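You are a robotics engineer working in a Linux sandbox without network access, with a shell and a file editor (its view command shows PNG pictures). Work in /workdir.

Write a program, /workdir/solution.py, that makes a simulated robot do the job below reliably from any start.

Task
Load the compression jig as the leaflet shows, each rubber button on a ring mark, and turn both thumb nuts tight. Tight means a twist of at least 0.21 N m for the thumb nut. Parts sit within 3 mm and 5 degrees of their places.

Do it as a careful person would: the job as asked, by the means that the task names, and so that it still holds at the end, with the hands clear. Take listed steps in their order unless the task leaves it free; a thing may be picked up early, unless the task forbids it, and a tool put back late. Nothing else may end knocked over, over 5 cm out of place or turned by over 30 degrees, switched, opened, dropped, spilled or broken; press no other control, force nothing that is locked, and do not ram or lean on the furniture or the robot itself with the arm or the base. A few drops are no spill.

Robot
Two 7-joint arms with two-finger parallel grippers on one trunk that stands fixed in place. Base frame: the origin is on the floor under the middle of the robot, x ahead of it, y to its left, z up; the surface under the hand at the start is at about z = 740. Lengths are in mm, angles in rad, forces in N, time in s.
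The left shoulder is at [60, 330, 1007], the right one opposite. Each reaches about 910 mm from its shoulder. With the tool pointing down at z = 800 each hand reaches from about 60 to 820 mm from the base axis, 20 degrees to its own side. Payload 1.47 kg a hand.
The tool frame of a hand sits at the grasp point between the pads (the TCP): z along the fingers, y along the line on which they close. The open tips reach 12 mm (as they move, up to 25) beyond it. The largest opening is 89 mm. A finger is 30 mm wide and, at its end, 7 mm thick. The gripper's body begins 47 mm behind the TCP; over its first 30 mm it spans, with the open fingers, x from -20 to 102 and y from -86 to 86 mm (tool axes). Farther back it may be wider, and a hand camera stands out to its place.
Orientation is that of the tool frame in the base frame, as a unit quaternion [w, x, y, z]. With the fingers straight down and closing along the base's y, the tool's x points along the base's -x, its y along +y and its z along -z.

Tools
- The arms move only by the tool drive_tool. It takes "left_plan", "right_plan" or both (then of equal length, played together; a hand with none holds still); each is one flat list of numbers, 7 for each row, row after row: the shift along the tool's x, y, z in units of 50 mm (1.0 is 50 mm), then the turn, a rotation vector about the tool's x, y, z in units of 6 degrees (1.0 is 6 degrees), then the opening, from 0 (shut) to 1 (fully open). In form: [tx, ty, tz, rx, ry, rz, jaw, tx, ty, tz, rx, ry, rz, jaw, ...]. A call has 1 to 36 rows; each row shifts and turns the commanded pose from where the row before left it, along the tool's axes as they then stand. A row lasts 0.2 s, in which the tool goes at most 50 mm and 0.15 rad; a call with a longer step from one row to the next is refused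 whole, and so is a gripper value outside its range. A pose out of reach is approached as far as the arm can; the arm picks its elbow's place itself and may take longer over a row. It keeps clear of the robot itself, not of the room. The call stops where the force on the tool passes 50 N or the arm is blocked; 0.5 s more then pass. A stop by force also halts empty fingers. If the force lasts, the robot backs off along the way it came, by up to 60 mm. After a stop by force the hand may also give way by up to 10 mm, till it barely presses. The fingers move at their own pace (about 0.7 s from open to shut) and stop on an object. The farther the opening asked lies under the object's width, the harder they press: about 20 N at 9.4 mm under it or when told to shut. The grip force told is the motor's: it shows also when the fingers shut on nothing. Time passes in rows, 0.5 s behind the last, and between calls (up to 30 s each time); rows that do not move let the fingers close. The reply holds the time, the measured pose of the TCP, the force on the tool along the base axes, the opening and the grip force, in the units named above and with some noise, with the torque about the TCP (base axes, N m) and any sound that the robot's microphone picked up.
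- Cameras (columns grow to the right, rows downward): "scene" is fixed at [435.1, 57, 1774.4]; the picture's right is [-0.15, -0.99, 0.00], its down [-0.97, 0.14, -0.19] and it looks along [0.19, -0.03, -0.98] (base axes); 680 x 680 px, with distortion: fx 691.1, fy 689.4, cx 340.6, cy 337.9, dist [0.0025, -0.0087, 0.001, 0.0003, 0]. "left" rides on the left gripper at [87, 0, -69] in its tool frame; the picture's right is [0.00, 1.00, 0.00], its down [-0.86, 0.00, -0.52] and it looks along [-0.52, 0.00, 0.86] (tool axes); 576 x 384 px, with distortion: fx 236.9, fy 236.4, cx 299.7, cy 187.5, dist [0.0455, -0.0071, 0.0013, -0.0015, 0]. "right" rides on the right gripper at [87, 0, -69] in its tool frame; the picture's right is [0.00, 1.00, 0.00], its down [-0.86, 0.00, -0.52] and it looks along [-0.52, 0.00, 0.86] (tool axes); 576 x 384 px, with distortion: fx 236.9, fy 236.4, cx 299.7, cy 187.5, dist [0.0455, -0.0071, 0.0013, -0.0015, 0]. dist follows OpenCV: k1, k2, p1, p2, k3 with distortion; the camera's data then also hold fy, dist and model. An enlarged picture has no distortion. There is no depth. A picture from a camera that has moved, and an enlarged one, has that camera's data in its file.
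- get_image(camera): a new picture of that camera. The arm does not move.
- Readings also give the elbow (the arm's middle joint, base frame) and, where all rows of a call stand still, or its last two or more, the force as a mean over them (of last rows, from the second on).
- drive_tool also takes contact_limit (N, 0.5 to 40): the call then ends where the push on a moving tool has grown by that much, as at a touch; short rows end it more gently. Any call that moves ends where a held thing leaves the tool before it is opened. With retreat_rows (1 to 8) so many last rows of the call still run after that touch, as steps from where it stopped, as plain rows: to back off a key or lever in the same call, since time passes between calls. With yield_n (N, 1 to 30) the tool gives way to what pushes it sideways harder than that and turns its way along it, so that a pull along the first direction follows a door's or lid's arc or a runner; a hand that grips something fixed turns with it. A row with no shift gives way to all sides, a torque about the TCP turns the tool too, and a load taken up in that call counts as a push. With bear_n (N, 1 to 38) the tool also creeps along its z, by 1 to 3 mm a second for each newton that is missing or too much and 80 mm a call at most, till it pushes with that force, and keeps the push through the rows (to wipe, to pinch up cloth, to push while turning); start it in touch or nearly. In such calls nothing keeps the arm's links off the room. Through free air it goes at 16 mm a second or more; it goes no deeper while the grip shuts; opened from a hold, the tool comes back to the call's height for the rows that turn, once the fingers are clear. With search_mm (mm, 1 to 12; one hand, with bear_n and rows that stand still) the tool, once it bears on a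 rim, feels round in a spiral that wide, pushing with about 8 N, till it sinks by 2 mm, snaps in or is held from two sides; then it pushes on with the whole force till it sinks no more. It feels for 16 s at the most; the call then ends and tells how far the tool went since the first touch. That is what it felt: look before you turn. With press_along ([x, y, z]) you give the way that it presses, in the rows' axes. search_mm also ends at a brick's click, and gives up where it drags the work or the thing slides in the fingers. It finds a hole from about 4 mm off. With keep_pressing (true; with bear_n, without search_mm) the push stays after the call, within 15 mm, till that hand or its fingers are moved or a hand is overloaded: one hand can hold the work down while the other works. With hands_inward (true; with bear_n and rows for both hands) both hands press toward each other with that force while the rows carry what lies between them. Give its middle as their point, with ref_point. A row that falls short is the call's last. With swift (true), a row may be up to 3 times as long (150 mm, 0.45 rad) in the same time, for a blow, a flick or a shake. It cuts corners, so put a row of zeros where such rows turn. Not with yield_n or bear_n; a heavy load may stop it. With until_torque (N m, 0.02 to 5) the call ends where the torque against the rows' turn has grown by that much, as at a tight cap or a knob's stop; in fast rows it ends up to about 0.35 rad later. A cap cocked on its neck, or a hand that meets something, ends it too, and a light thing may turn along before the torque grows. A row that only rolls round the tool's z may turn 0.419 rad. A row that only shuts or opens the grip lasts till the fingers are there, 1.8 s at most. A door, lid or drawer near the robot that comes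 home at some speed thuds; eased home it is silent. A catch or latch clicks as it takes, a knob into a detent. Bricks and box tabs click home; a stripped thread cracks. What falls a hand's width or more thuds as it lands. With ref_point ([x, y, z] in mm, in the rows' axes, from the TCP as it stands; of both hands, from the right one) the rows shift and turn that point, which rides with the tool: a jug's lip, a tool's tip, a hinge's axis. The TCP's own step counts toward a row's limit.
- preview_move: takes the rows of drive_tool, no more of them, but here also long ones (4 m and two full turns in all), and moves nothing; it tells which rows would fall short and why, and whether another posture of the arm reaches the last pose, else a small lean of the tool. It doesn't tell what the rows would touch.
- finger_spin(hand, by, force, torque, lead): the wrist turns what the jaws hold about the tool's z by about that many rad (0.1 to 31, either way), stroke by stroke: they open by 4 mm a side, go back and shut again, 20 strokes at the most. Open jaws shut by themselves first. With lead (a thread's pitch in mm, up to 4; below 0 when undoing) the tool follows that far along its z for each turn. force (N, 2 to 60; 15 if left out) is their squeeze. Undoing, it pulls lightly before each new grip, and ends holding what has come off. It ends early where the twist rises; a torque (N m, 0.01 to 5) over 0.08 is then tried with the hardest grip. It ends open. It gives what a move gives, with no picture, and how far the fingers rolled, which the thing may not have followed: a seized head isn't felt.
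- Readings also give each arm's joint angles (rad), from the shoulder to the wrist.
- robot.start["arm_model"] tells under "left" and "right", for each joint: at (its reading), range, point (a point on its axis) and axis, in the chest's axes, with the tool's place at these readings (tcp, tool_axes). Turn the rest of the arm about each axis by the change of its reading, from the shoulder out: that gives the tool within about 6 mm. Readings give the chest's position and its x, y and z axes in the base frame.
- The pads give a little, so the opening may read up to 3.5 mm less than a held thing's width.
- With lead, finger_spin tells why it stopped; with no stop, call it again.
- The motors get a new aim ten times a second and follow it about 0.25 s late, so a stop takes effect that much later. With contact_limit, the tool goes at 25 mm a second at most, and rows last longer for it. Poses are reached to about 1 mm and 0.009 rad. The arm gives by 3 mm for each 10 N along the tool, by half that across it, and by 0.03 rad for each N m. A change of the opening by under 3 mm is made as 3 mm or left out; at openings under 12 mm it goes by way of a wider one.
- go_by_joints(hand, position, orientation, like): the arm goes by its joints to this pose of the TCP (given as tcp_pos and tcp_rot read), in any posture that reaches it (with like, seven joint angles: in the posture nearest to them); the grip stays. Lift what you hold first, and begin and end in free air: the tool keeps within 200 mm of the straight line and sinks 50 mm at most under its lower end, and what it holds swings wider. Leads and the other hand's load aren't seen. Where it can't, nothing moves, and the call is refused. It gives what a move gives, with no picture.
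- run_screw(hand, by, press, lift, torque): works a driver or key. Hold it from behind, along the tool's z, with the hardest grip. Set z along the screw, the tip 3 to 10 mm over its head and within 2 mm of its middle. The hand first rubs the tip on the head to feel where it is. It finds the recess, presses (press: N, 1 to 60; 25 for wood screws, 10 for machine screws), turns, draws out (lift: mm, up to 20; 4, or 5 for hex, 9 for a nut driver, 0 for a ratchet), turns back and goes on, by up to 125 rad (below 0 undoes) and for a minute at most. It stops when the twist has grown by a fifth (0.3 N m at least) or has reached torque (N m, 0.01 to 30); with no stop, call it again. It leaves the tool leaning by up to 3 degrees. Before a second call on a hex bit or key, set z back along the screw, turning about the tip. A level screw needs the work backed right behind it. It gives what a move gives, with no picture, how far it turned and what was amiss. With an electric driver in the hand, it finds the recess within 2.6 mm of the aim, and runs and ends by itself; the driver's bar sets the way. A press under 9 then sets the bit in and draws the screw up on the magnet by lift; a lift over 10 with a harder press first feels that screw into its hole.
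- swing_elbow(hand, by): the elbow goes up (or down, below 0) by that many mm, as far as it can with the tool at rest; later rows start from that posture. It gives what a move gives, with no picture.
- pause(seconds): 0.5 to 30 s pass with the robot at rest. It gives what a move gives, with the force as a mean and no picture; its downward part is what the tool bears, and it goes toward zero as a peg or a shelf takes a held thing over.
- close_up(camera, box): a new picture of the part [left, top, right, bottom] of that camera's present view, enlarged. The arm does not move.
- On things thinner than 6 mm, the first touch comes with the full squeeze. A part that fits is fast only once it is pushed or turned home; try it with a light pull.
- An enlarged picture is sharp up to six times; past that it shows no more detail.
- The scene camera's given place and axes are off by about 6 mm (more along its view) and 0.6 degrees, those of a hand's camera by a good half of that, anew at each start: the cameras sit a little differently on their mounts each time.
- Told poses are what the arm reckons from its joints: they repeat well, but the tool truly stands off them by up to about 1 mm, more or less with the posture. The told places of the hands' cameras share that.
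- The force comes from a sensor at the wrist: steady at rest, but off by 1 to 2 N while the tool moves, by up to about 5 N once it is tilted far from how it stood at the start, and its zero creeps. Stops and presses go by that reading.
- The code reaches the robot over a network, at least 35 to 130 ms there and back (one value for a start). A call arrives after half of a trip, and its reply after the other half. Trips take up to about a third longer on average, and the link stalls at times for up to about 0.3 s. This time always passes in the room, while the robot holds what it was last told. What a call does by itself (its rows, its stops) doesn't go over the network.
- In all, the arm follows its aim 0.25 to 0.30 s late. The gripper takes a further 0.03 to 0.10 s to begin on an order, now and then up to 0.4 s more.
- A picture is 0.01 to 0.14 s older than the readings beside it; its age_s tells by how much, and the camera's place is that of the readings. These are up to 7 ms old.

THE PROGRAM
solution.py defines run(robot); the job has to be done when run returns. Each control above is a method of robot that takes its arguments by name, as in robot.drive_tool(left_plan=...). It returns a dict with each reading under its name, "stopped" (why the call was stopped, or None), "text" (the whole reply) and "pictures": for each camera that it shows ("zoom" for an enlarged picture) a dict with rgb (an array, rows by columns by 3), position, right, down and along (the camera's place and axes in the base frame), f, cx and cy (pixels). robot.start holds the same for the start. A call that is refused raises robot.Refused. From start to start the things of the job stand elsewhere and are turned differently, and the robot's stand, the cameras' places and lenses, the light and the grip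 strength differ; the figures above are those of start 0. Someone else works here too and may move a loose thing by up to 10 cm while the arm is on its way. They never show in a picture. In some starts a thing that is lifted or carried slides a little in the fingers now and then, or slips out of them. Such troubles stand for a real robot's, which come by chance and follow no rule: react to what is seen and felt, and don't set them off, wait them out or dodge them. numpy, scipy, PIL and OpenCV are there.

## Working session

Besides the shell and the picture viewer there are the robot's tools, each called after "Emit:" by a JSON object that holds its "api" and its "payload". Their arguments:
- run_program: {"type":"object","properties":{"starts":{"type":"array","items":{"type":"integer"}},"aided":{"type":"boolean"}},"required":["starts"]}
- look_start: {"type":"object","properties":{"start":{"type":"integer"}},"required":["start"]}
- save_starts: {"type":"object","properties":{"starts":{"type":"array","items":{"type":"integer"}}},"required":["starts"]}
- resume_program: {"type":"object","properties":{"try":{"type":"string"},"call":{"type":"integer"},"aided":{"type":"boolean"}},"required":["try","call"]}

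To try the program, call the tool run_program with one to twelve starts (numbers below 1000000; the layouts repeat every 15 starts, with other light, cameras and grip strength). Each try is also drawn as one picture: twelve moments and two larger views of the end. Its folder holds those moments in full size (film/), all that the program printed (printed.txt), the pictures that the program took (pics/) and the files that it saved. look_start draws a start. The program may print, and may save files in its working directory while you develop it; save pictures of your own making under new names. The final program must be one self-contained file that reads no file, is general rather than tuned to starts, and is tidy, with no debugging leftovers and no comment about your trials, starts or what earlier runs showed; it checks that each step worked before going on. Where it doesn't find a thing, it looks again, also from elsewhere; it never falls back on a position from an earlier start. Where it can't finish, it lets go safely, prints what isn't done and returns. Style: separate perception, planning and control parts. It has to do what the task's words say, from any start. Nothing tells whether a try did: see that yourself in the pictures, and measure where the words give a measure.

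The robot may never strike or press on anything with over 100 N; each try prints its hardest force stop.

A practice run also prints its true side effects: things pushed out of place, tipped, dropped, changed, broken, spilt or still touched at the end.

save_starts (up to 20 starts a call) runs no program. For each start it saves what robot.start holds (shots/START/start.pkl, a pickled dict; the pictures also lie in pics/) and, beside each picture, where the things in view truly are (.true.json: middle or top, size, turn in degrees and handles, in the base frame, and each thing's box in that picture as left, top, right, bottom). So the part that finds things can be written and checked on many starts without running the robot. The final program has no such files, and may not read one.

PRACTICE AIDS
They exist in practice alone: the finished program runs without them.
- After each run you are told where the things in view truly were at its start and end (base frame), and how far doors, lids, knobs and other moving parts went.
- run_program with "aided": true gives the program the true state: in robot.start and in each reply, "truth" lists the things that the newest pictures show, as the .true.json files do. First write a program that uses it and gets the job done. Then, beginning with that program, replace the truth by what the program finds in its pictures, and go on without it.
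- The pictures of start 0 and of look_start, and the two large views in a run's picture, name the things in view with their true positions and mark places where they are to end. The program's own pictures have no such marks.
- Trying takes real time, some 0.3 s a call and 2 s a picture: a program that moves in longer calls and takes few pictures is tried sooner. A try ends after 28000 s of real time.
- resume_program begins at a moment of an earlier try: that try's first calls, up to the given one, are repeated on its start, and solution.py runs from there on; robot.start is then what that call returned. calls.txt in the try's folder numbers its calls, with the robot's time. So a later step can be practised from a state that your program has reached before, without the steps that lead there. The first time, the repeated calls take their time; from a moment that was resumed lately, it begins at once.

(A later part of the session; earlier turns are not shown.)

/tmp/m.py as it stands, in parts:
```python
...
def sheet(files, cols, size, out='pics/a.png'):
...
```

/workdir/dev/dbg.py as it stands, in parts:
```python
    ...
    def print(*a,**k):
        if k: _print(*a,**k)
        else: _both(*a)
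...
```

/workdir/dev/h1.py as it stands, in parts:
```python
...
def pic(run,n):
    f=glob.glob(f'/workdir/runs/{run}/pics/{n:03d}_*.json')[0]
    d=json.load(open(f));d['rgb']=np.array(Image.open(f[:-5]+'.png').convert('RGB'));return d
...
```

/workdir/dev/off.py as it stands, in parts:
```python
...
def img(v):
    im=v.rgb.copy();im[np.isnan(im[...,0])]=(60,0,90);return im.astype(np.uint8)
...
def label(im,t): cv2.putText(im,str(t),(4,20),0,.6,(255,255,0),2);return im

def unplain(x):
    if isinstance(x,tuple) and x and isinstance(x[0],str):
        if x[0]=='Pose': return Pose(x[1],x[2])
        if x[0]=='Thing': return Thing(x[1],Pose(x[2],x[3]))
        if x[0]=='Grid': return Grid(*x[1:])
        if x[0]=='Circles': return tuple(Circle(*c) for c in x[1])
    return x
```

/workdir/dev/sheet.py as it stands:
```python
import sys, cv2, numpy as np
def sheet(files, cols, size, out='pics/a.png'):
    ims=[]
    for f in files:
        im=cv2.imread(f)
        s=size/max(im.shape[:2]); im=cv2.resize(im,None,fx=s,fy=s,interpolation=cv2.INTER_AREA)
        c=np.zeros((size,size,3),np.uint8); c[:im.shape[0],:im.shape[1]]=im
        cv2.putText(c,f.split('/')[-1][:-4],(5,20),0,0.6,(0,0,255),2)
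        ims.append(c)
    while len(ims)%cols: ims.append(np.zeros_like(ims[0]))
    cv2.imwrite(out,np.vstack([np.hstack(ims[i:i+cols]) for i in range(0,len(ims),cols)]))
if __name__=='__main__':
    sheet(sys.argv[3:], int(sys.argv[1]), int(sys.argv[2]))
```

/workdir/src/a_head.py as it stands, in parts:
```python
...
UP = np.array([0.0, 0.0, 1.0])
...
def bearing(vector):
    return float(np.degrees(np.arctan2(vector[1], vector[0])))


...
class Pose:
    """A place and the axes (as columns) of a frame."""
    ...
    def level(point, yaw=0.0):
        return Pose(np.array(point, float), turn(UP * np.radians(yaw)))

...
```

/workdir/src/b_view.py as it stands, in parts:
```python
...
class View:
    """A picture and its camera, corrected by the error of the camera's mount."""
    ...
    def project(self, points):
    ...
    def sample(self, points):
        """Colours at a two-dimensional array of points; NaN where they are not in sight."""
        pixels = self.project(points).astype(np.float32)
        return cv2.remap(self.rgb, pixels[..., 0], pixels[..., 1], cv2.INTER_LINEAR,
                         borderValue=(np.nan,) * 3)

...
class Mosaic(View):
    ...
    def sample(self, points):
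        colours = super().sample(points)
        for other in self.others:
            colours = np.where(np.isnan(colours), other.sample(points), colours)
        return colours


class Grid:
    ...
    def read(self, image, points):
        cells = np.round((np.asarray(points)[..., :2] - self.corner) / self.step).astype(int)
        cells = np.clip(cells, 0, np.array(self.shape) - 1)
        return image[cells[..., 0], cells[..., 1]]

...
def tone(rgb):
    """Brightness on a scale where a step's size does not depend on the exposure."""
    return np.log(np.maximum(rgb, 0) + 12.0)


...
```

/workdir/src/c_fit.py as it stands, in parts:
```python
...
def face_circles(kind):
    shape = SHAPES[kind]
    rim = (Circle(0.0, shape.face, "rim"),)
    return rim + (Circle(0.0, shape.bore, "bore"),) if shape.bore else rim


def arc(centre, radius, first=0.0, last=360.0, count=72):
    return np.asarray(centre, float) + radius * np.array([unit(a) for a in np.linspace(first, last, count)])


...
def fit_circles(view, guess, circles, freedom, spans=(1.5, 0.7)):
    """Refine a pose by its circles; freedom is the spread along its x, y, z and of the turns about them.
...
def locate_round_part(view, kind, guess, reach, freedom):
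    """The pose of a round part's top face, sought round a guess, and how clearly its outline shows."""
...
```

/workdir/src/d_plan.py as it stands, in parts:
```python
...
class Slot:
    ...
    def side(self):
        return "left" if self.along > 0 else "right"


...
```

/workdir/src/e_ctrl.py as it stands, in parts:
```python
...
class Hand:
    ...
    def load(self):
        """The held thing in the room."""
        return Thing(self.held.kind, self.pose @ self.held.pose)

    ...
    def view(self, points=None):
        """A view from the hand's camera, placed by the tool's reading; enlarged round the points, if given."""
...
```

```bash
cd /workdir; cat dev/h1.py; sed -n 1,215p src/c_fit.py
```

```text
exec(open('/workdir/dev/off.py').read())
def pic(run,n):
    f=glob.glob(f'/workdir/runs/{run}/pics/{n:03d}_*.json')[0]
    d=json.load(open(f));d['rgb']=np.array(Image.open(f[:-5]+'.png').convert('RGB'));return d
def scene(run,n): return Mosaic([pic(run,n),pic(run,n+1)],np.zeros(6))
@dataclass(frozen=True)
class Circle:
    """A circle on a part's top: a drawn "line", the "rim" of a face or a "bore" in it."""
    along: float
    radius: float
    look: str


MARK_CIRCLES = tuple(Circle(mark, MARK_RADIUS, "line") for mark in MARKS)
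PLATE_CIRCLES = MARK_CIRCLES + tuple(Circle(stud, PLATE_BORE, "bore") for stud in STUDS)
BLANK_CIRCLES = tuple(Circle(stud, BLANK_BORE, "bore") for stud in STUDS)


def face_circles(kind):
    shape = SHAPES[kind]
    rim = (Circle(0.0, shape.face, "rim"),)
    return rim + (Circle(0.0, shape.bore, "bore"),) if shape.bore else rim


def arc(centre, radius, first=0.0, last=360.0, count=72):
    return np.asarray(centre, float) + radius * np.array([unit(a) for a in np.linspace(first, last, count)])


def summit(before, top, after):
    """Where a peak lies between three samples of it, from the middle one."""
    return 0.5 * (before - after) / min(before - 2 * top + after, -1e-9)


def match_outline(view, middle, curves, reach, step, field_of=edge_field):
    """Slide curves (point lists round the level middle) to where the picture's edges follow them.

    Returns the middle's best place and the score there.
    """
    flat = [np.array([view.lift(point, middle[2]) for point in curve]) - middle for curve in curves]
    size = max(abs(curve[:, :2]).max() for curve in flat) + 4 * step
    half = int(np.ceil(size / step))
    kernel = np.zeros((2 * half + 1,) * 2, complex)
    for curve in flat:
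        tangents = np.gradient(curve[:, 0] + 1j * curve[:, 1])
        cells = np.round(curve[:, :2] / step).astype(int) + half
        np.add.at(kernel, tuple(cells.T), -(tangents / abs(tangents)) ** 2 / sum(map(len, flat)))
    grid = Grid(middle, (half + int(reach / step)) * step, step)
    edges = field_of(view.sample(grid.points(middle[2])))
    score = sum(cv2.matchTemplate(part(edges).astype(np.float32), part(kernel).astype(np.float32), cv2.TM_CCORR)
                for part in (np.real, np.imag))
    score = ndimage.gaussian_filter(score, 0.8)
    cell = np.unravel_index(score.argmax(), score.shape)
    around = np.pad(score, 1, mode="edge")[cell[0]:cell[0] + 3, cell[1]:cell[1] + 3]
    between = [summit(*around[:, 1]), summit(*around[1])]
    return grid.point(np.add(cell, between) + half, middle[2]), float(score[cell])


def trace_circle(view, pose, circle, span, count=60):
    """Lines of sight (camera axes) to a circle's points, and the share of it that is in sight."""
    pixel = view.pixel_size(pose.along(circle.along))
    step = pixel / 2
    offsets = np.arange(-span - 3 * pixel, span + 3 * pixel, step)
    offsets = offsets[::-1] if circle.look == "bore" else offsets
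    spokes = arc(np.zeros(3), 1.0, 0, 360, 3 * count + 1)[:-1]
    points = pose.to_world([circle.along, 0, 0] + spokes[:, None] * (circle.radius + offsets)[:, None])
    profile = tone(view.sample(points)).reshape(count, 3, -1, 3).mean(1)
    if circle.look == "line":
        width = max(0.3, 0.8 * pixel) / step
        grey = profile.mean(-1) - profile.mean(-1)[:, len(offsets) // 2, None]
        response = ndimage.gaussian_filter1d(grey, width, axis=1, order=2, truncate=3) * width ** 2
    else:
        response = np.linalg.norm(ndimage.gaussian_filter1d(profile, 2.0, axis=1, order=1, truncate=3), axis=-1)
    inside = abs(offsets) <= span
    seen = np.isfinite(response[:, inside]).all(1)
    if not seen.any():
        return np.zeros((0, 3)), 0.0
    noise = np.percentile(abs(response[seen][:, inside]), 20)
    rays = []
    for spoke in np.flatnonzero(seen):
        line = np.nan_to_num(response[spoke])
        least = max(0.025, 0.9 * line[inside].max()) if circle.look == "line" else \
            max(0.003, min(3.0 * noise, 0.9 * line[inside].max()), 0.15 * line[inside].max())
        tops = np.flatnonzero(inside[1:-1] & (line[1:-1] > least) & (line[1:-1] >= line[:-2]) & (line[1:-1] > line[2:]))
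        if len(tops):
            part = summit(*line[tops[0]:tops[0] + 3])
            row = points[3 * spoke + 1, tops[0] + 1:tops[0] + 3]
            rays.append(view.camera.to_local(row[0] + part * (row[1] - row[0])))
    return np.reshape(rays, (-1, 3)), float(seen.mean())


def circle_misses(camera, pose, circle, rays):
    """How far outside the circle each line of sight meets its plane."""
    eye = pose.to_local(camera.p)
    rays = rays @ camera.R.T @ pose.R
    hits = eye - rays * (eye[2] / rays[:, 2:])
    return np.hypot(hits[:, 0] - circle.along, hits[:, 1]) - circle.radius


def fit_circles(view, guess, circles, freedom, spans=(1.5, 0.7)):
    """Refine a pose by its circles; freedom is the spread along its x, y, z and of the turns about them.

    Returns the pose and the share of the circles' length that agrees with it.
    """
    spread = np.concatenate([freedom[:3], np.radians(freedom[3:])])
    scale = max(0.08, 0.3 * view.pixel_size(guess.p))

    def posed(x):
        change = x * spread
        return guess @ Pose(change[:3], turn(change[3:]))

    def misses(x):
        return np.concatenate([circle_misses(view.camera, posed(x), circle, rays) for circle, rays in traced])

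    def cost(x):
        scaled = misses(x) / scale
        return np.concatenate([0.5 * np.sign(scaled) * np.sqrt(np.log1p(scaled ** 2)), x])

    x = np.zeros(6)
    for span in spans:
        traced = [(circle, trace_circle(view, posed(x), circle, max(span, 5 * scale))[0]) for circle in circles]
        if sum(len(rays) for _, rays in traced) < 12:
            return guess, 0.0
        x = least_squares(cost, x, diff_step=1e-4, max_nfev=40).x
    return posed(x), float((abs(misses(x)) < 2.5 * scale).sum() / (60 * len(circles)))


def locate_marks(view, guess, reach, turns=(0.0,), freedom=(3, 3, 3, 0, 0, 3), circles=MARK_CIRCLES):
    """The pose of the base's or a plate's top from its ring marks, or else its holes, sought round a guess."""
    step = max(0.35, 0.8 * view.pixel_size(guess.p))
    lines = [circle for circle in circles if circle.look == "line"]
    tries = []
    for angle in turns:
        pose = guess.turned(angle)
        curves = [pose.to_world(arc([circle.along, 0, 0], circle.radius, count=120)) for circle in lines or circles]
        middle, score = match_outline(view, pose.p, curves, reach, step, line_field if lines else edge_field)
        tries.append((score, Pose(middle, pose.R)))
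    best = max(tries, key=lambda entry: entry[0])[1]
    return fit_circles(view, best, circles, np.array(freedom, float), (2.2, 1.2, 0.7))


def locate_plate(view, guess):
    """A loose plate, or None. It may lie higher or lower than guessed, slant, or have its blank side up."""
    ways = ((guess.p[2] - TABLE, 0), (22, 0), (8, 0), (15, 5), (15, -5), (30, 0), (26, 4), (26, -4), (20, 9), (20, -9))
    for circles, least in ((PLATE_CIRCLES, 0.45), (BLANK_CIRCLES, 0.65)):
        tries = []
        for height, pitch in ways:
            level = Pose.level(at_height(guess.p, TABLE + height), guess.yaw)
            pose = level @ Pose(np.zeros(3), turn([0, np.radians(pitch), 0]))
            tries.append(locate_marks(view, pose, 18, (-4, -2, 0, 2, 4), (3, 3, 2, 1, 2, 3), circles))
            if tries[-1][1] > least + 0.15:
                break
        pose, share = max(tries, key=lambda entry: entry[1])
        if share > least:
            return Thing("plate", pose, share, blank=circles is BLANK_CIRCLES)
    return None


def find_standing_plate(view, grid, covered):
    """A plate that stands on its long edge, in one of the patches where the bench is newly covered; or None."""
    length, width, thickness = PLATE_SIZE
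    labels, count = ndimage.label(ndimage.binary_opening(covered, iterations=3))
    for label in range(1, count + 1):
        cell, sides, angle = cv2.minAreaRect(np.argwhere(labels == label).astype(np.float32))
        if not 0.6 * length < max(sides) * grid.step < 1.4 * length:
            continue
        tries = []
        for yaw in angle + 90 * (sides[1] > sides[0]) + np.arange(-12.0, 13.0):
            top = Pose.level(view.lift(grid.point(cell, TABLE + width / 2), TABLE + width), yaw)
            edges = [top.to_world([(x, y / 2, 0) for x in np.arange(-length / 2, length / 2)])
                     for y in (-thickness, thickness)]
            tries.append((*match_outline(view, top.p, edges, 40, 1.0), top.R))
        middle, score, axes = max(tries, key=lambda entry: entry[1])
        if score > 0.65:
            on_edge = Pose(middle - UP * width / 2, axes @ turn([np.pi / 2, 0, 0]))
            return Thing("plate", on_edge.shifted(on_edge.R[:, 2] * thickness / 2), score)
    return None


def locate_stud(view, guess, shank, reach=2.5):
    """The middle of a stud's end, by its chamfer and by the sides of this length of its shank."""
    away = bearing(guess - view.camera.p)
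    curves = [arc(guess, STUD_RADIUS - 1.04), arc(guess - UP, STUD_RADIUS - 0.04)]
    curves += [guess + STUD_RADIUS * unit(away + side) - UP * np.linspace(1, shank, 24)[:, None] for side in (-90, 90)]
    step = max(0.08, view.pixel_size(guess))
    return match_outline(view, guess, curves, reach, step, lambda rgb: edge_field(rgb, 1.0, 0.012))


def jig_outline(jig, level):
    """The base's edges, the ends of its top plate and the ends of its studs."""
    def edge(start, end):
        return jig.to_world(np.linspace(start, end, int(np.linalg.norm(np.subtract(end, start)) / 0.7)))

    x, y = BASE_SIZE[0] / 2 - 0.8, BASE_SIZE[1] / 2 - 0.3
    curves = [edge((-x, side * y, 0), (x, side * y, 0)) for side in (-1, 1)]
    x, y = (PLATE_SIZE[0] / 2, PLATE_SIZE[1] / 2) if level else (x, y)
    z = level * LAYER_HEIGHT
    curves += [edge((side * x, -y, z), (side * x, y, z)) for side in (-1, 1)]
    return curves + [arc(jig.along(stud, STUD_LENGTH - 0.5), STUD_RADIUS - 0.2, count=45) for stud in STUDS]


def locate_jig(view, guess, level, reach=12.0, swing=5.0):
    """The base's pose, seen from above, and how clearly its outline shows. Stud ends or marks make it exact."""
    step = 1.5 * max(0.4, view.pixel_size(guess.p))
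    tries = []
    for angle in np.arange(-swing, swing + 0.1):
        pose = guess.turned(angle)
        middle, score = match_outline(view, pose.p, jig_outline(pose, level), reach, step)
        tries.append((Pose(middle, pose.R), score))
    jig, score = max(tries, key=lambda entry: entry[1])
    (right, left), scores = zip(*(locate_stud(view, jig.along(stud, STUD_LENGTH), 10, 5) for stud in STUDS))
    if min(scores) > 0.3 and abs(apart(right, left) - 2 * STUDS[1]) < 3.0:
        return Pose.level(at_height((right + left) / 2, jig.p[2]), bearing(left - right)), score
    top, share = locate_marks(view, jig.shifted(UP * level * LAYER_HEIGHT), 9, (-2, 0, 2))
    return (Pose(at_height(top.p, jig.p[2]), top.R) if share > 0.6 else jig), score


def locate_round_part(view, kind, guess, reach, freedom):
    """The pose of a round part's top face, sought round a guess, and how clearly its outline shows."""
    shape = SHAPES[kind]
    away = bearing(guess.p - view.camera.p)
```

```bash
cd /workdir; sed -n 1,125p src/b_view.py; sed -n 215,402p src/c_fit.py | grep -n -A28 -E "^def (locate_stud|nut_shows|calibrate_mount)"
```

```text
# ---------------------------------------------------------------------------
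# Perception
# ---------------------------------------------------------------------------


class View:
    """A picture and its camera, corrected by the error of the camera's mount."""

    def __init__(self, picture, mount=np.zeros(6)):
        self.rgb = picture["rgb"].astype(np.float32)
        left, _, right = np.linalg.svd(np.array([picture[k] for k in ("right", "down", "along")], float).T)
        self.told = Pose(np.array(picture["position"], float), left @ right)
        self.focal = np.array([picture["f"], picture.get("fy", picture["f"])], float)
        self.centre = np.array([picture["cx"], picture["cy"]], float) - 0.5
        self.dist = np.array(picture.get("dist", np.zeros(5)), float)
        self.mount = mount
        self.stand_at(self.told)

    def stand_at(self, told):
        self.told, self.camera = told, told @ Pose(self.mount[:3], turn(self.mount[3:]))
        return self

    def project(self, points):
        local = self.camera.to_local(points)
        depth = np.maximum(local[..., 2], 1e-3)
        x, y = np.clip(local[..., 0] / depth, -2, 2), np.clip(local[..., 1] / depth, -2, 2)
        k1, k2, p1, p2, k3 = self.dist
        r2 = x * x + y * y
        gain = 1 + r2 * (k1 + r2 * (k2 + r2 * k3))
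        bent = (x * gain + 2 * p1 * x * y + p2 * (r2 + 2 * x * x),
                y * gain + 2 * p2 * x * y + p1 * (r2 + 2 * y * y))
        return np.stack(bent, -1) * self.focal + self.centre

    def sample(self, points):
        """Colours at a two-dimensional array of points; NaN where they are not in sight."""
        pixels = self.project(points).astype(np.float32)
        return cv2.remap(self.rgb, pixels[..., 0], pixels[..., 1], cv2.INTER_LINEAR,
                         borderValue=(np.nan,) * 3)

    def hide(self, solids):
        """Blank what these convex solids, given by their corners, cover."""
        mask = np.zeros(self.rgb.shape[:2], np.uint8)
        for corners in solids:
            cv2.fillConvexPoly(mask, cv2.convexHull(np.round(self.project(corners)).astype(np.int32)), 1)
        self.rgb[mask > 0] = np.nan

    def lift(self, point, z):
        """The point at height z on the line of sight through a point."""
        ray = point - self.camera.p
        return self.camera.p + ray * (z - self.camera.p[2]) / ray[2]

    def pixel_size(self, point):
        return float(self.camera.to_local(point)[2] / self.focal[0])


class Mosaic(View):
    """Several enlarged pictures from one place, read as one."""

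    def __init__(self, pictures, mount):
        super().__init__(pictures[0], mount)
        self.others = [View(picture, mount) for picture in pictures[1:]]

    def sample(self, points):
        colours = super().sample(points)
        for other in self.others:
            colours = np.where(np.isnan(colours), other.sample(points), colours)
        return colours


class Grid:
    """A level raster; rows run along x and columns along y."""

    def __init__(self, middle, half, step=1.0):
        self.middle, self.half, self.step = middle, half, step
        counts = np.round(np.broadcast_to(half, 2) / step).astype(int)
        self.corner = np.array(middle[:2], float) - counts * step
        self.shape = tuple(2 * counts + 1)

    def points(self, z):
        x, y = (self.corner[k] + self.step * np.arange(self.shape[k]) for k in (0, 1))
        return np.stack(np.broadcast_arrays(x[:, None], y[None, :], z), -1)

    def point(self, cell, z):
        return at_height(self.corner + self.step * np.array(cell), z)

    def read(self, image, points):
        cells = np.round((np.asarray(points)[..., :2] - self.corner) / self.step).astype(int)
        cells = np.clip(cells, 0, np.array(self.shape) - 1)
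        return image[cells[..., 0], cells[..., 1]]

    def offsets(self, radius):
        n = int(np.ceil(radius / self.step))
        return np.mgrid[-n:n + 1, -n:n + 1] * self.step

    def band_mean(self, image, inner, outer):
        """For each cell, the mean of the image over a band round it."""
        distance = np.hypot(*self.offsets(outer))
        kernel = ((distance >= inner) & (distance <= outer)).astype(np.float32)
        return cv2.filter2D(image.astype(np.float32), -1, kernel / kernel.sum())

    def circle_score(self, edges, radius):
        """For each cell, how well the edges run along a circle round it (1 at best)."""
        dx, dy = self.offsets(radius + 2 * self.step)
        band = np.exp(-0.5 * ((np.hypot(dx, dy) - radius) / (0.6 * self.step)) ** 2)
        kernel = band / band.sum() * np.exp(2j * np.arctan2(dy, dx))
        return sum(cv2.filter2D(part(edges).astype(np.float32), -1, part(kernel).astype(np.float32))
                   for part in (np.real, np.imag))

    def peaks(self, score, least, spacing):
        """Cells where the score has a local peak, the best first."""
        size = 2 * int(spacing / self.step) + 1
        cells = np.argwhere((score >= least) & (score == ndimage.maximum_filter(score, size)))
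        kept = []
        for cell in sorted(map(tuple, cells), key=lambda c: -score[c]):
            if all(apart(cell, other) * self.step > spacing for other in kept):
                kept.append(cell)
        return kept


def tone(rgb):
    """Brightness on a scale where a step's size does not depend on the exposure."""
    return np.log(np.maximum(rgb, 0) + 12.0)


def slopes(image, sigma):
125:def nut_shows(view, foot, white):
126-    """Whether a nut sits on the stud that comes out of the top plate here."""
127-    found = find_kind(view, Grid(foot, 40, 0.7), "nut", foot[2] + 4, white, 0.75)
128-    return any(apart(nut.p, foot) < 10 for nut in found)
129-
130-
131-def pad_edges(opening):
132-    """Two straight edges of each finger's pad in the tool's frame: one across its tip and one up its back."""
133-    tip, gap = tip_length(opening) - 1.75, opening / 2 - 0.5
134-    return [np.array([(x, side * gap, z) for x, z in ends]) for side in (-1, 1)
135-            for ends in (((5, tip), (-11, tip)), ((-13.65, tip - 6), (-13.65, tip - 34)))]
136-
137-
138-def trace_pad(view, edge, span):
139-    """Lines of sight (camera axes) to where the dark finger ends, along one edge of its pad."""
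140-    points = np.linspace(*edge, 14)[:, None] - np.arange(-span, span, 0.15)[:, None] * [0, np.sign(edge[0, 1]), 0]
141-    rises = np.nan_to_num(ndimage.gaussian_filter1d(view.sample(points).mean(-1), 2.5, axis=1, order=1))
142-    tops = rises[:, 1:-1].argmax(1) + 1
143-    return view.camera.to_local([row[top] + summit(*rise[top - 1:top + 2]) * (row[1] - row[0])
144-                                 for row, rise, top in zip(points, rises, tops)])
145-
146-
147-def edge_misses(camera, edge, rays):
148-    """How far each line of sight passes from a straight edge."""
149-    normals = np.cross(rays @ camera.R.T, edge[1] - edge[0])
150-    return normals @ (edge[0] - camera.p) / np.linalg.norm(normals, axis=1)
151-
152-
153:def calibrate_mount(sightings, opening):
154-    """The error of a hand camera's mount, from views of its own fingers and of the base's marks.
155-
156-    Each sighting is (view, the tool's pose, the base's pose).
157-    Returns the error, the base's pose and the misfit.
158-    """
159-    marks = [(view, circle, trace_circle(view, base, circle, 1.0)[0])
160-             for view, _, base in sightings for circle in MARK_CIRCLES]
161-    first, tool, start = sightings[0]
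162-    fingers = copy(first).stand_at(tool.inverse() @ first.told)
163-    fingers.rgb = np.max([view.rgb for view, _, _ in sightings], axis=0)    # only the fingers stay dark in all
164-    spread = np.array([5, 5, 6, 0.007, 0.007, 0.007, 50, 50, 0.7, 20])
165-
166-    def unpack(x):
167-        x = x * spread
168-        return x[:6], Pose.level(at_height(start.p, TABLE + BASE_SIZE[2]) + x[6:9], start.yaw + x[9])
169-
170-    def misses(x):
171-        mount, base = unpack(x)
172-        lens = Pose(mount[:3], turn(mount[3:]))
173-        return (np.concatenate([circle_misses(view.told @ lens, base, circle, rays) for view, circle, rays in marks]),
174-                np.concatenate([edge_misses(fingers.told @ lens, edge, rays) for edge, rays in pads]))
175-
176-    def cost(x):
177-        of_marks, of_pads = misses(x)
178-        softened = np.sign(of_pads) * np.sqrt(2 * np.hypot(1, of_pads / 0.15) - 2)
179-        return np.concatenate([0.25 * of_marks, 0.7 * softened, x])
180-
181-    x = np.zeros(10)
```

```bash
cd /workdir; sed -n 213,235p src/c_fit.py; cat dev/off.py | head -40; cat > dev/t20.py <<'E'
exec(open('/workdir/dev/h1.py').read())
run='044_start6012'
for n in (436,442,462,467,471,479,486,494,501,509,516,524,531):
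    v=View(pic(run,n))
    left=v.told.p[1]>0
    g=Pose.level([720,71 if left else -73,835],90)
    p,s=locate_round_part(v,'nut',g,9,(4,4,4,0,0,0))
    p2,s2=fit_circles(v,p,face_circles('nut')[:1],np.array([4,4,4,0,0,0.]))
    p3,s3=fit_circles(v,p,face_circles('nut')[1:],np.array([4,4,4,0,0,0.]))
    print(n,'L' if left else 'R',p.p.round(2),round(s,2),p2.p.round(2),round(s2,2),p3.p.round(2),round(s3,2),v.told.p.round(1))
E
python dev/t20.py
```

```text
    """The pose of a round part's top face, sought round a guess, and how clearly its outline shows."""
    shape = SHAPES[kind]
    away = bearing(guess.p - view.camera.p)
    curves = [guess.to_world(arc(np.zeros(3), circle.radius)) for circle in face_circles(kind)]
    if not shape.bore:
        curves.append(arc(guess.p - guess.R[:, 2] * shape.height, shape.radius, away + 100, away + 260, 32))
    middle, score = match_outline(view, guess.p, curves, reach, max(0.25, 0.8 * view.pixel_size(guess.p)))
    return fit_circles(view, Pose(middle, guess.R), face_circles(kind), np.array(freedom, float))[0], score


def locate_upright(view, guess, white):
    """A round part that plainly stands flat near a guess, or None, and the other parts round it."""
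    others = [other for other in find_round_parts(view, Grid(guess.p, 75), guess.floor, white)
              if apart(other.p, guess.p) > 20]
    for found in find_kind(view, Grid(guess.p, 42, 0.6), guess.kind, guess.floor, white, 0.75):
        pose, score = locate_round_part(view, guess.kind, found.pose, 3, (2, 2, 0, 0, 0, 0))
        if apart(pose.p, guess.p) < 15 and score > 0.68:
            return Thing(guess.kind, pose, score), others
    return None, others


def rims_of(kind):
    return [arc(-UP * depth, radius, count=int(5 * radius)) for radius, *ends in drums_of(kind) for depth in ends]
import pickle,glob,json,sys,time
from PIL import Image
exec(compile(''.join(open(f).read() for f in sorted(glob.glob('/workdir/src/*.py'))),'sol','exec'))
np.set_printoptions(precision=2,suppress=True,linewidth=200)
def load(run,hide=True):
    out={}
    for l in pickle.load(open(f'/workdir/runs/{run}/log.pkl','rb')):
        v=View.__new__(View);v.rgb=l['rgb'].astype(np.float32);h,w=v.rgb.shape[:2]
        if 'hid' in l: v.rgb[np.unpackbits(l['hid']).reshape(h,w)>0]=np.nan
        v.told=Pose(*l['told']);v.focal=l['focal'];v.centre=l['centre'];v.dist=l['dist'];v.mount=l['mount'];v.stand_at(v.told)
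        v.tool=Pose(*l['tool']);v.width=l['width'];v.side=l['side'];v.mount=l['mount'];v.white=l.get('white');v.args=l['args'];out[l['n']]=v
        if 'hid' not in l and hide: v.hide(finger_solids(v.tool,v.width,1.2))
    return out
def img(v):
    im=v.rgb.copy();im[np.isnan(im[...,0])]=(60,0,90);return im.astype(np.uint8)
def draw(im,v,pts,col=(255,0,0)):
    for u in v.project(pts): cv2.circle(im,(int(u[0]*16),int(u[1]*16)),8,col,-1,cv2.LINE_AA,4)
def sheet(ims,cols=3,name='a',w=500):
    ims=[cv2.resize(i,(w,int(w*i.shape[0]/i.shape[1])),interpolation=cv2.INTER_AREA) for i in ims]
    h=max(i.shape[0] for i in ims);ims=[np.pad(i,((0,h-i.shape[0]),(0,0),(0,0))) for i in ims]
    while len(ims)%cols: ims.append(ims[0]*0)
    Image.fromarray(np.vstack([np.hstack(ims[k:k+cols]) for k in range(0,len(ims),cols)])).save(f'/workdir/pics/{name}.png')
def label(im,t): cv2.putText(im,str(t),(4,20),0,.6,(255,255,0),2);return im

def unplain(x):
    if isinstance(x,tuple) and x and isinstance(x[0],str):
        if x[0]=='Pose': return Pose(x[1],x[2])
        if x[0]=='Thing': return Thing(x[1],Pose(x[2],x[3]))
        if x[0]=='Grid': return Grid(*x[1:])
        if x[0]=='Circles': return tuple(Circle(*c) for c in x[1])
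    return x
436 L [722.09  70.49 843.56] 0.43 [721.99  70.54 843.41] 0.92 [723.92  69.78 846.1 ] 1.0 [795.9  41.5 946.2]
442 L [721.89  70.45 840.7 ] 0.45 [721.71  70.54 840.38] 0.93 [723.92  69.69 843.37] 1.0 [796.3  41.2 942.7]
462 R [717.67 -66.73 834.85] 0.88 [717.58 -66.76 834.71] 0.98 [719.37 -66.22 837.19] 1.0 [797.1 -42.  944.8]
467 R [717.29 -66.87 833.88] 0.84 [717.19 -66.91 833.74] 1.0 [719.08 -66.31 836.28] 1.0 [796.2 -41.3 940.5]
471 L [721.91  70.5  840.64] 0.47 [721.79  70.56 840.42] 0.93 [723.9   69.77 843.32] 1.0 [795.5  42.6 942.3]
479 R [717.25 -66.75 833.96] 0.85 [717.15 -66.78 833.82] 1.0 [719.03 -66.23 836.27] 1.0 [796.6 -42.4 938.5]
486 L [722.12  70.29 840.37] 0.44 [721.86  70.42 839.89] 0.88 [724.07  69.59 842.89] 1.0 [796.8  42.3 942.7]
494 R [717.55 -66.89 833.26] 0.79 [717.46 -66.93 833.12] 1.0 [719.55 -66.26 835.95] 1.0 [795.4 -40.9 940.4]
501 L [721.94  70.31 839.35] 0.52 [721.71  70.4  838.94] 0.9 [723.96  69.63 841.97] 1.0 [797.7  44.5 942.8]
509 R [717.4  -66.82 832.29] 0.76 [717.3  -66.85 832.15] 1.0 [719.45 -66.15 835.03] 1.0 [795.2 -40.9 938.9]
516 L [722.08  70.48 838.75] 0.58 [721.85  70.58 838.34] 0.88 [724.12  69.8  841.33] 1.0 [798.5  44.3 940.2]
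524 R [717.11 -66.81 831.46] 0.71 [717.01 -66.84 831.32] 1.0 [719.31 -66.16 834.36] 1.0 [796.4 -42.4 938.5]
531 L [722.07  70.66 837.86] 0.7 [721.86  70.74 837.48] 0.92 [724.03  69.94 840.44] 1.0 [796.2  43.3 939.7]
```

```bash
cd /workdir; cat > dev/t21.py <<'E'
exec(open('/workdir/dev/h1.py').read())
out=[]
for d in sorted(glob.glob('runs/042*')):
    run=d[5:]
    V=load(run)
    ns=[n for n,v in V.items() if any(a[0]=='locate_round_part' and a[1][0]=='nut' and a[1][1][1][2]>800 for a in v.args)]
    for n in (ns[0],ns[-2],ns[-1]):
        v=V[n];a=[a for a in v.args if a[0]=='locate_round_part'][0][1]
        p,s=locate_round_part(v,'nut',unplain(a[1]),9,(4,4,4,0,0,0))
        u=v.project(p.p).astype(int)
        im=img(v)[u[1]-65:u[1]+65,u[0]-65:u[0]+65]
        im=cv2.resize(im,(260,260),interpolation=cv2.INTER_CUBIC)
        out.append(label(im,'%s %s %.1f'%(run[-2:],v.side[0],p.p[2])))
sheet(out,6,'a',260)
E
python dev/t21.py
```

```text
(no output)
```

View /workdir/pics/a.png

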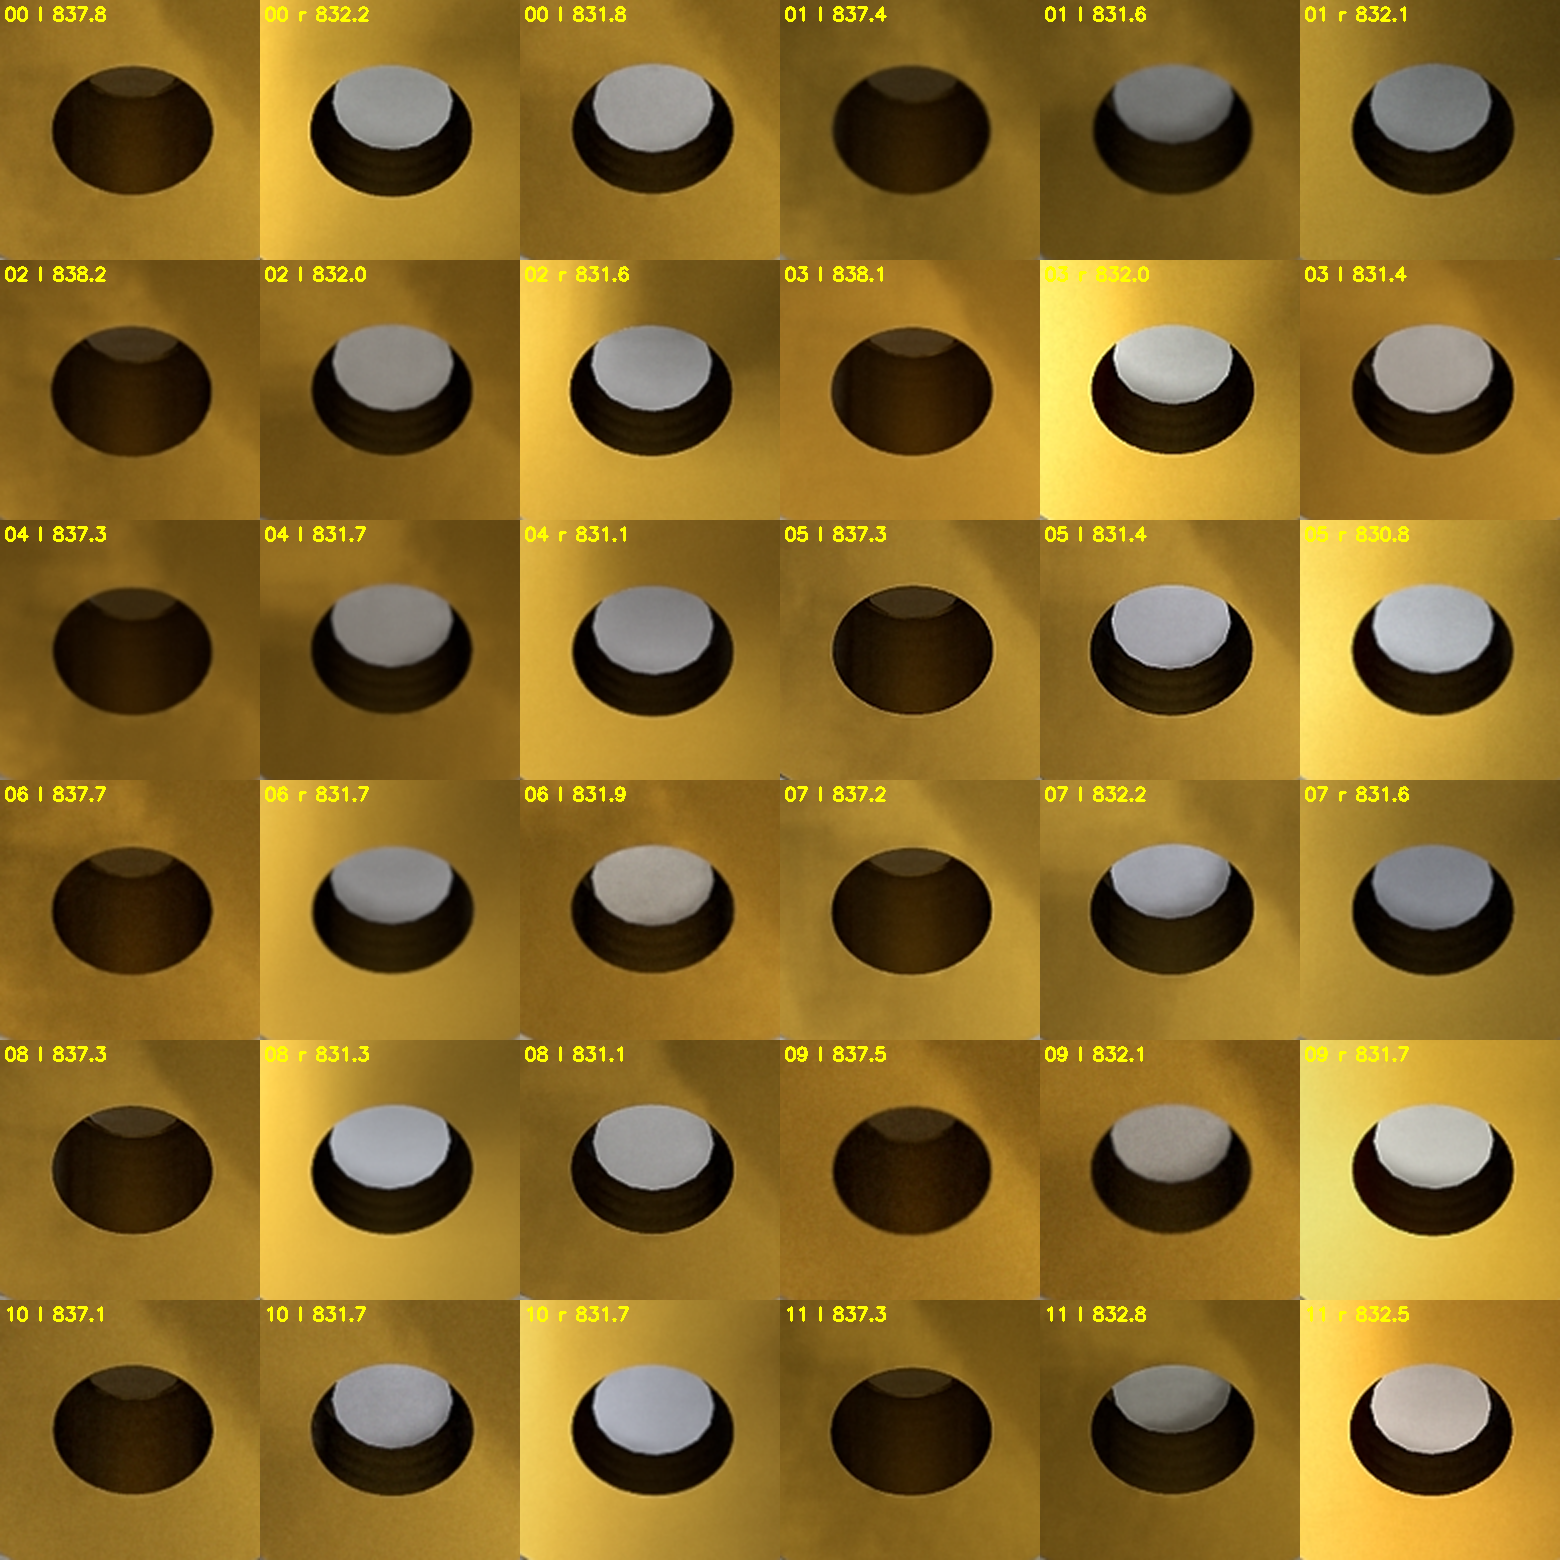

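```bash
cd /workdir; cat > dev/t22.py <<'E'
exec(open('/workdir/dev/h1.py').read())
import re
def stud_depth(view, nut):
    away = bearing(nut.p - view.camera.p)
    depths = np.arange(1.0, 11.3, 0.05)
    edge = arc(nut.p, 3.96, away - 25, away + 25, 21)
    blue = tone(view.sample(edge - UP * depths[:, None, None]))[..., 2].mean(1)
    rise = ndimage.gaussian_filter1d(blue, 4.0, order=1, mode='nearest')
    k = rise.argmax()
    return depths[k], rise[k]*10
if __name__=='__main__':
  for d in sorted(glob.glob(sys.argv[1])):
    run=d[5:]
    V=load(run)
    spins=[(int(m.group(1)),m.group(2),float(m.group(3))) for m in re.finditer(r"#(\d+) finge (\w).*'fingers rolled': '([-\d.]+)'",open(d+'/log.txt').read())]
    ns=[n for n,v in V.items() if any(a[0]=='locate_round_part' and a[1][0]=='nut' and a[1][1][1][2]>800 for a in v.args)]
    rows={'l':[],'r':[]}
    for n in ns:
        v=V[n];a=[a for a in v.args if a[0]=='locate_round_part'][0][1]
        p,s=locate_round_part(v,'nut',unplain(a[1]),9,(4,4,4,0,0,0))
        h,q=stud_depth(v,p)
        left=sum(r for k,s_,r in spins if s_==v.side[0] and k>n)*1.5/2/np.pi
        rows[v.side[0]].append((p.p[2]-829.5,h,q,left))
    print(run)
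    for s,r in rows.items():
        r=np.array(r)
        print('  ',s,'final by stud',r[:,1]-r[:,3],'bias %.2f'%np.mean(r[1:,0]-r[1:,1]),'q',r[:3,2])
E
python dev/t22.py 'runs/042*'
```

```text
042_start5100
   l final by stud [2.88 2.92 3.02 3.01 3.   2.92 2.92 2.75] bias -0.66 q [0.64 1.36 1.3 ]
   r final by stud [2.94 2.87 2.87 2.84 2.88 2.86 2.77] bias -0.78 q [1.15 1.49 1.43]
042_start5101
   l final by stud [3.61 3.68 3.68 3.64 3.67 3.71 3.62] bias -1.56 q [0.55 0.93 0.92]
   r final by stud [2.83 2.74 2.74 2.77 2.7  2.68 2.65 2.81] bias -0.46 q [0.91 1.22 1.24]
042_start5102
   l final by stud [2.39 2.53 2.53 2.54 2.46 2.4  2.38] bias -0.59 q [0.69 1.19 1.22]
   r final by stud [3.08 3.04 3.04 3.03 3.02 3.   2.95 2.93] bias -1.12 q [1.06 1.43 1.39]
042_start5103
   l final by stud [2.64 2.74 2.79 2.76 2.73 2.69 2.69 2.65] bias -0.59 q [0.81 1.4  1.36]
   r final by stud [3.03 2.95 3.   2.97 2.97 2.96 2.94] bias -1.11 q [1.02 1.61 1.5 ]
042_start5104
   l final by stud [2.55 2.73 2.73 2.75 2.8  2.71 2.67 2.64] bias -1.23 q [0.54 1.01 1.03]
   r final by stud [2.84 2.74 2.74 2.74 2.75 2.7  2.72 2.71] bias -1.05 q [0.95 1.32 1.3 ]
042_start5105
   l final by stud [2.42 2.55 2.55 2.56 2.55 2.52 2.51 2.58] bias -1.52 q [0.71 1.47 1.37]
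   r final by stud [2.8  2.75 2.75 2.76 2.74 2.71 2.79 2.71 2.7 ] bias -1.54 q [1.02 1.2  1.2 ]
042_start5106
   l final by stud [2.35 2.47 2.47 2.45 2.47 2.42 2.28 2.68 3.06] bias -0.89 q [0.63 1.19 1.13]
   r final by stud [3.4  3.39 3.39 3.33 3.36 3.26 3.28 3.22 3.31] bias -1.26 q [0.88 1.04 1.04]
042_start5107
   l final by stud [3.46 3.6  3.65 3.64 3.61 3.62 3.56] bias -1.74 q [0.88 1.31 1.29]
   r final by stud [3.22 3.13 3.13 3.11 3.09 3.12 3.1  3.1 ] bias -1.04 q [0.89 1.18 1.23]
042_start5108
   l final by stud [2.75 2.9  2.9  2.89 2.89 2.92 2.89 2.89 2.85] bias -1.42 q [0.82 1.39 1.37]
   r final by stud [2.91 2.84 2.84 2.85 2.84 2.8  2.8  2.72] bias -1.32 q [0.83 1.28 1.23]
042_start5109
   l final by stud [2.99 3.16 3.11 3.16 3.12 3.1  3.09] bias -1.31 q [0.49 1.04 1.04]
   r final by stud [3.37 3.35 3.4  3.32 3.37 3.3  3.31 3.26] bias -1.31 q [1.16 1.42 1.34]
042_start5110
   l final by stud [3.04 3.12 3.17 3.15 3.21 3.11 3.11 3.15] bias -1.41 q [0.63 1.28 1.26]
   r final by stud [2.58 2.53 2.53 2.5  2.53 2.49 2.44 2.5 ] bias -0.40 q [1.01 1.44 1.43]
042_start5111
   l final by stud [4.2  4.36 4.36 4.35 4.33 4.35] bias -1.57 q [0.72 1.29 1.31]
   r final by stud [2.69 2.63 2.63 2.63 2.6  2.6  2.7 ] bias 0.22 q [1.07 1.61 1.56]
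```

```bash
cd /workdir; python dev/sheet.py 2 800 runs/047_start6012/pics/535_zoom.png runs/048_start6012/pics/*_zoom.png; ls runs/048_start6012/pics/ | head -20; python - <<'E'
import cv2
im=cv2.imread('/workdir/pics/a.png');print(im.shape);cv2.imwrite('/workdir/pics/a.png',im[:540])
E
```

```text
518_left.json
518_left.png
519_right.json
519_right.png
520_scene.json
520_scene.png
526_zoom.json
526_zoom.png
527_left.json
527_left.png
(800, 1600, 3)
```

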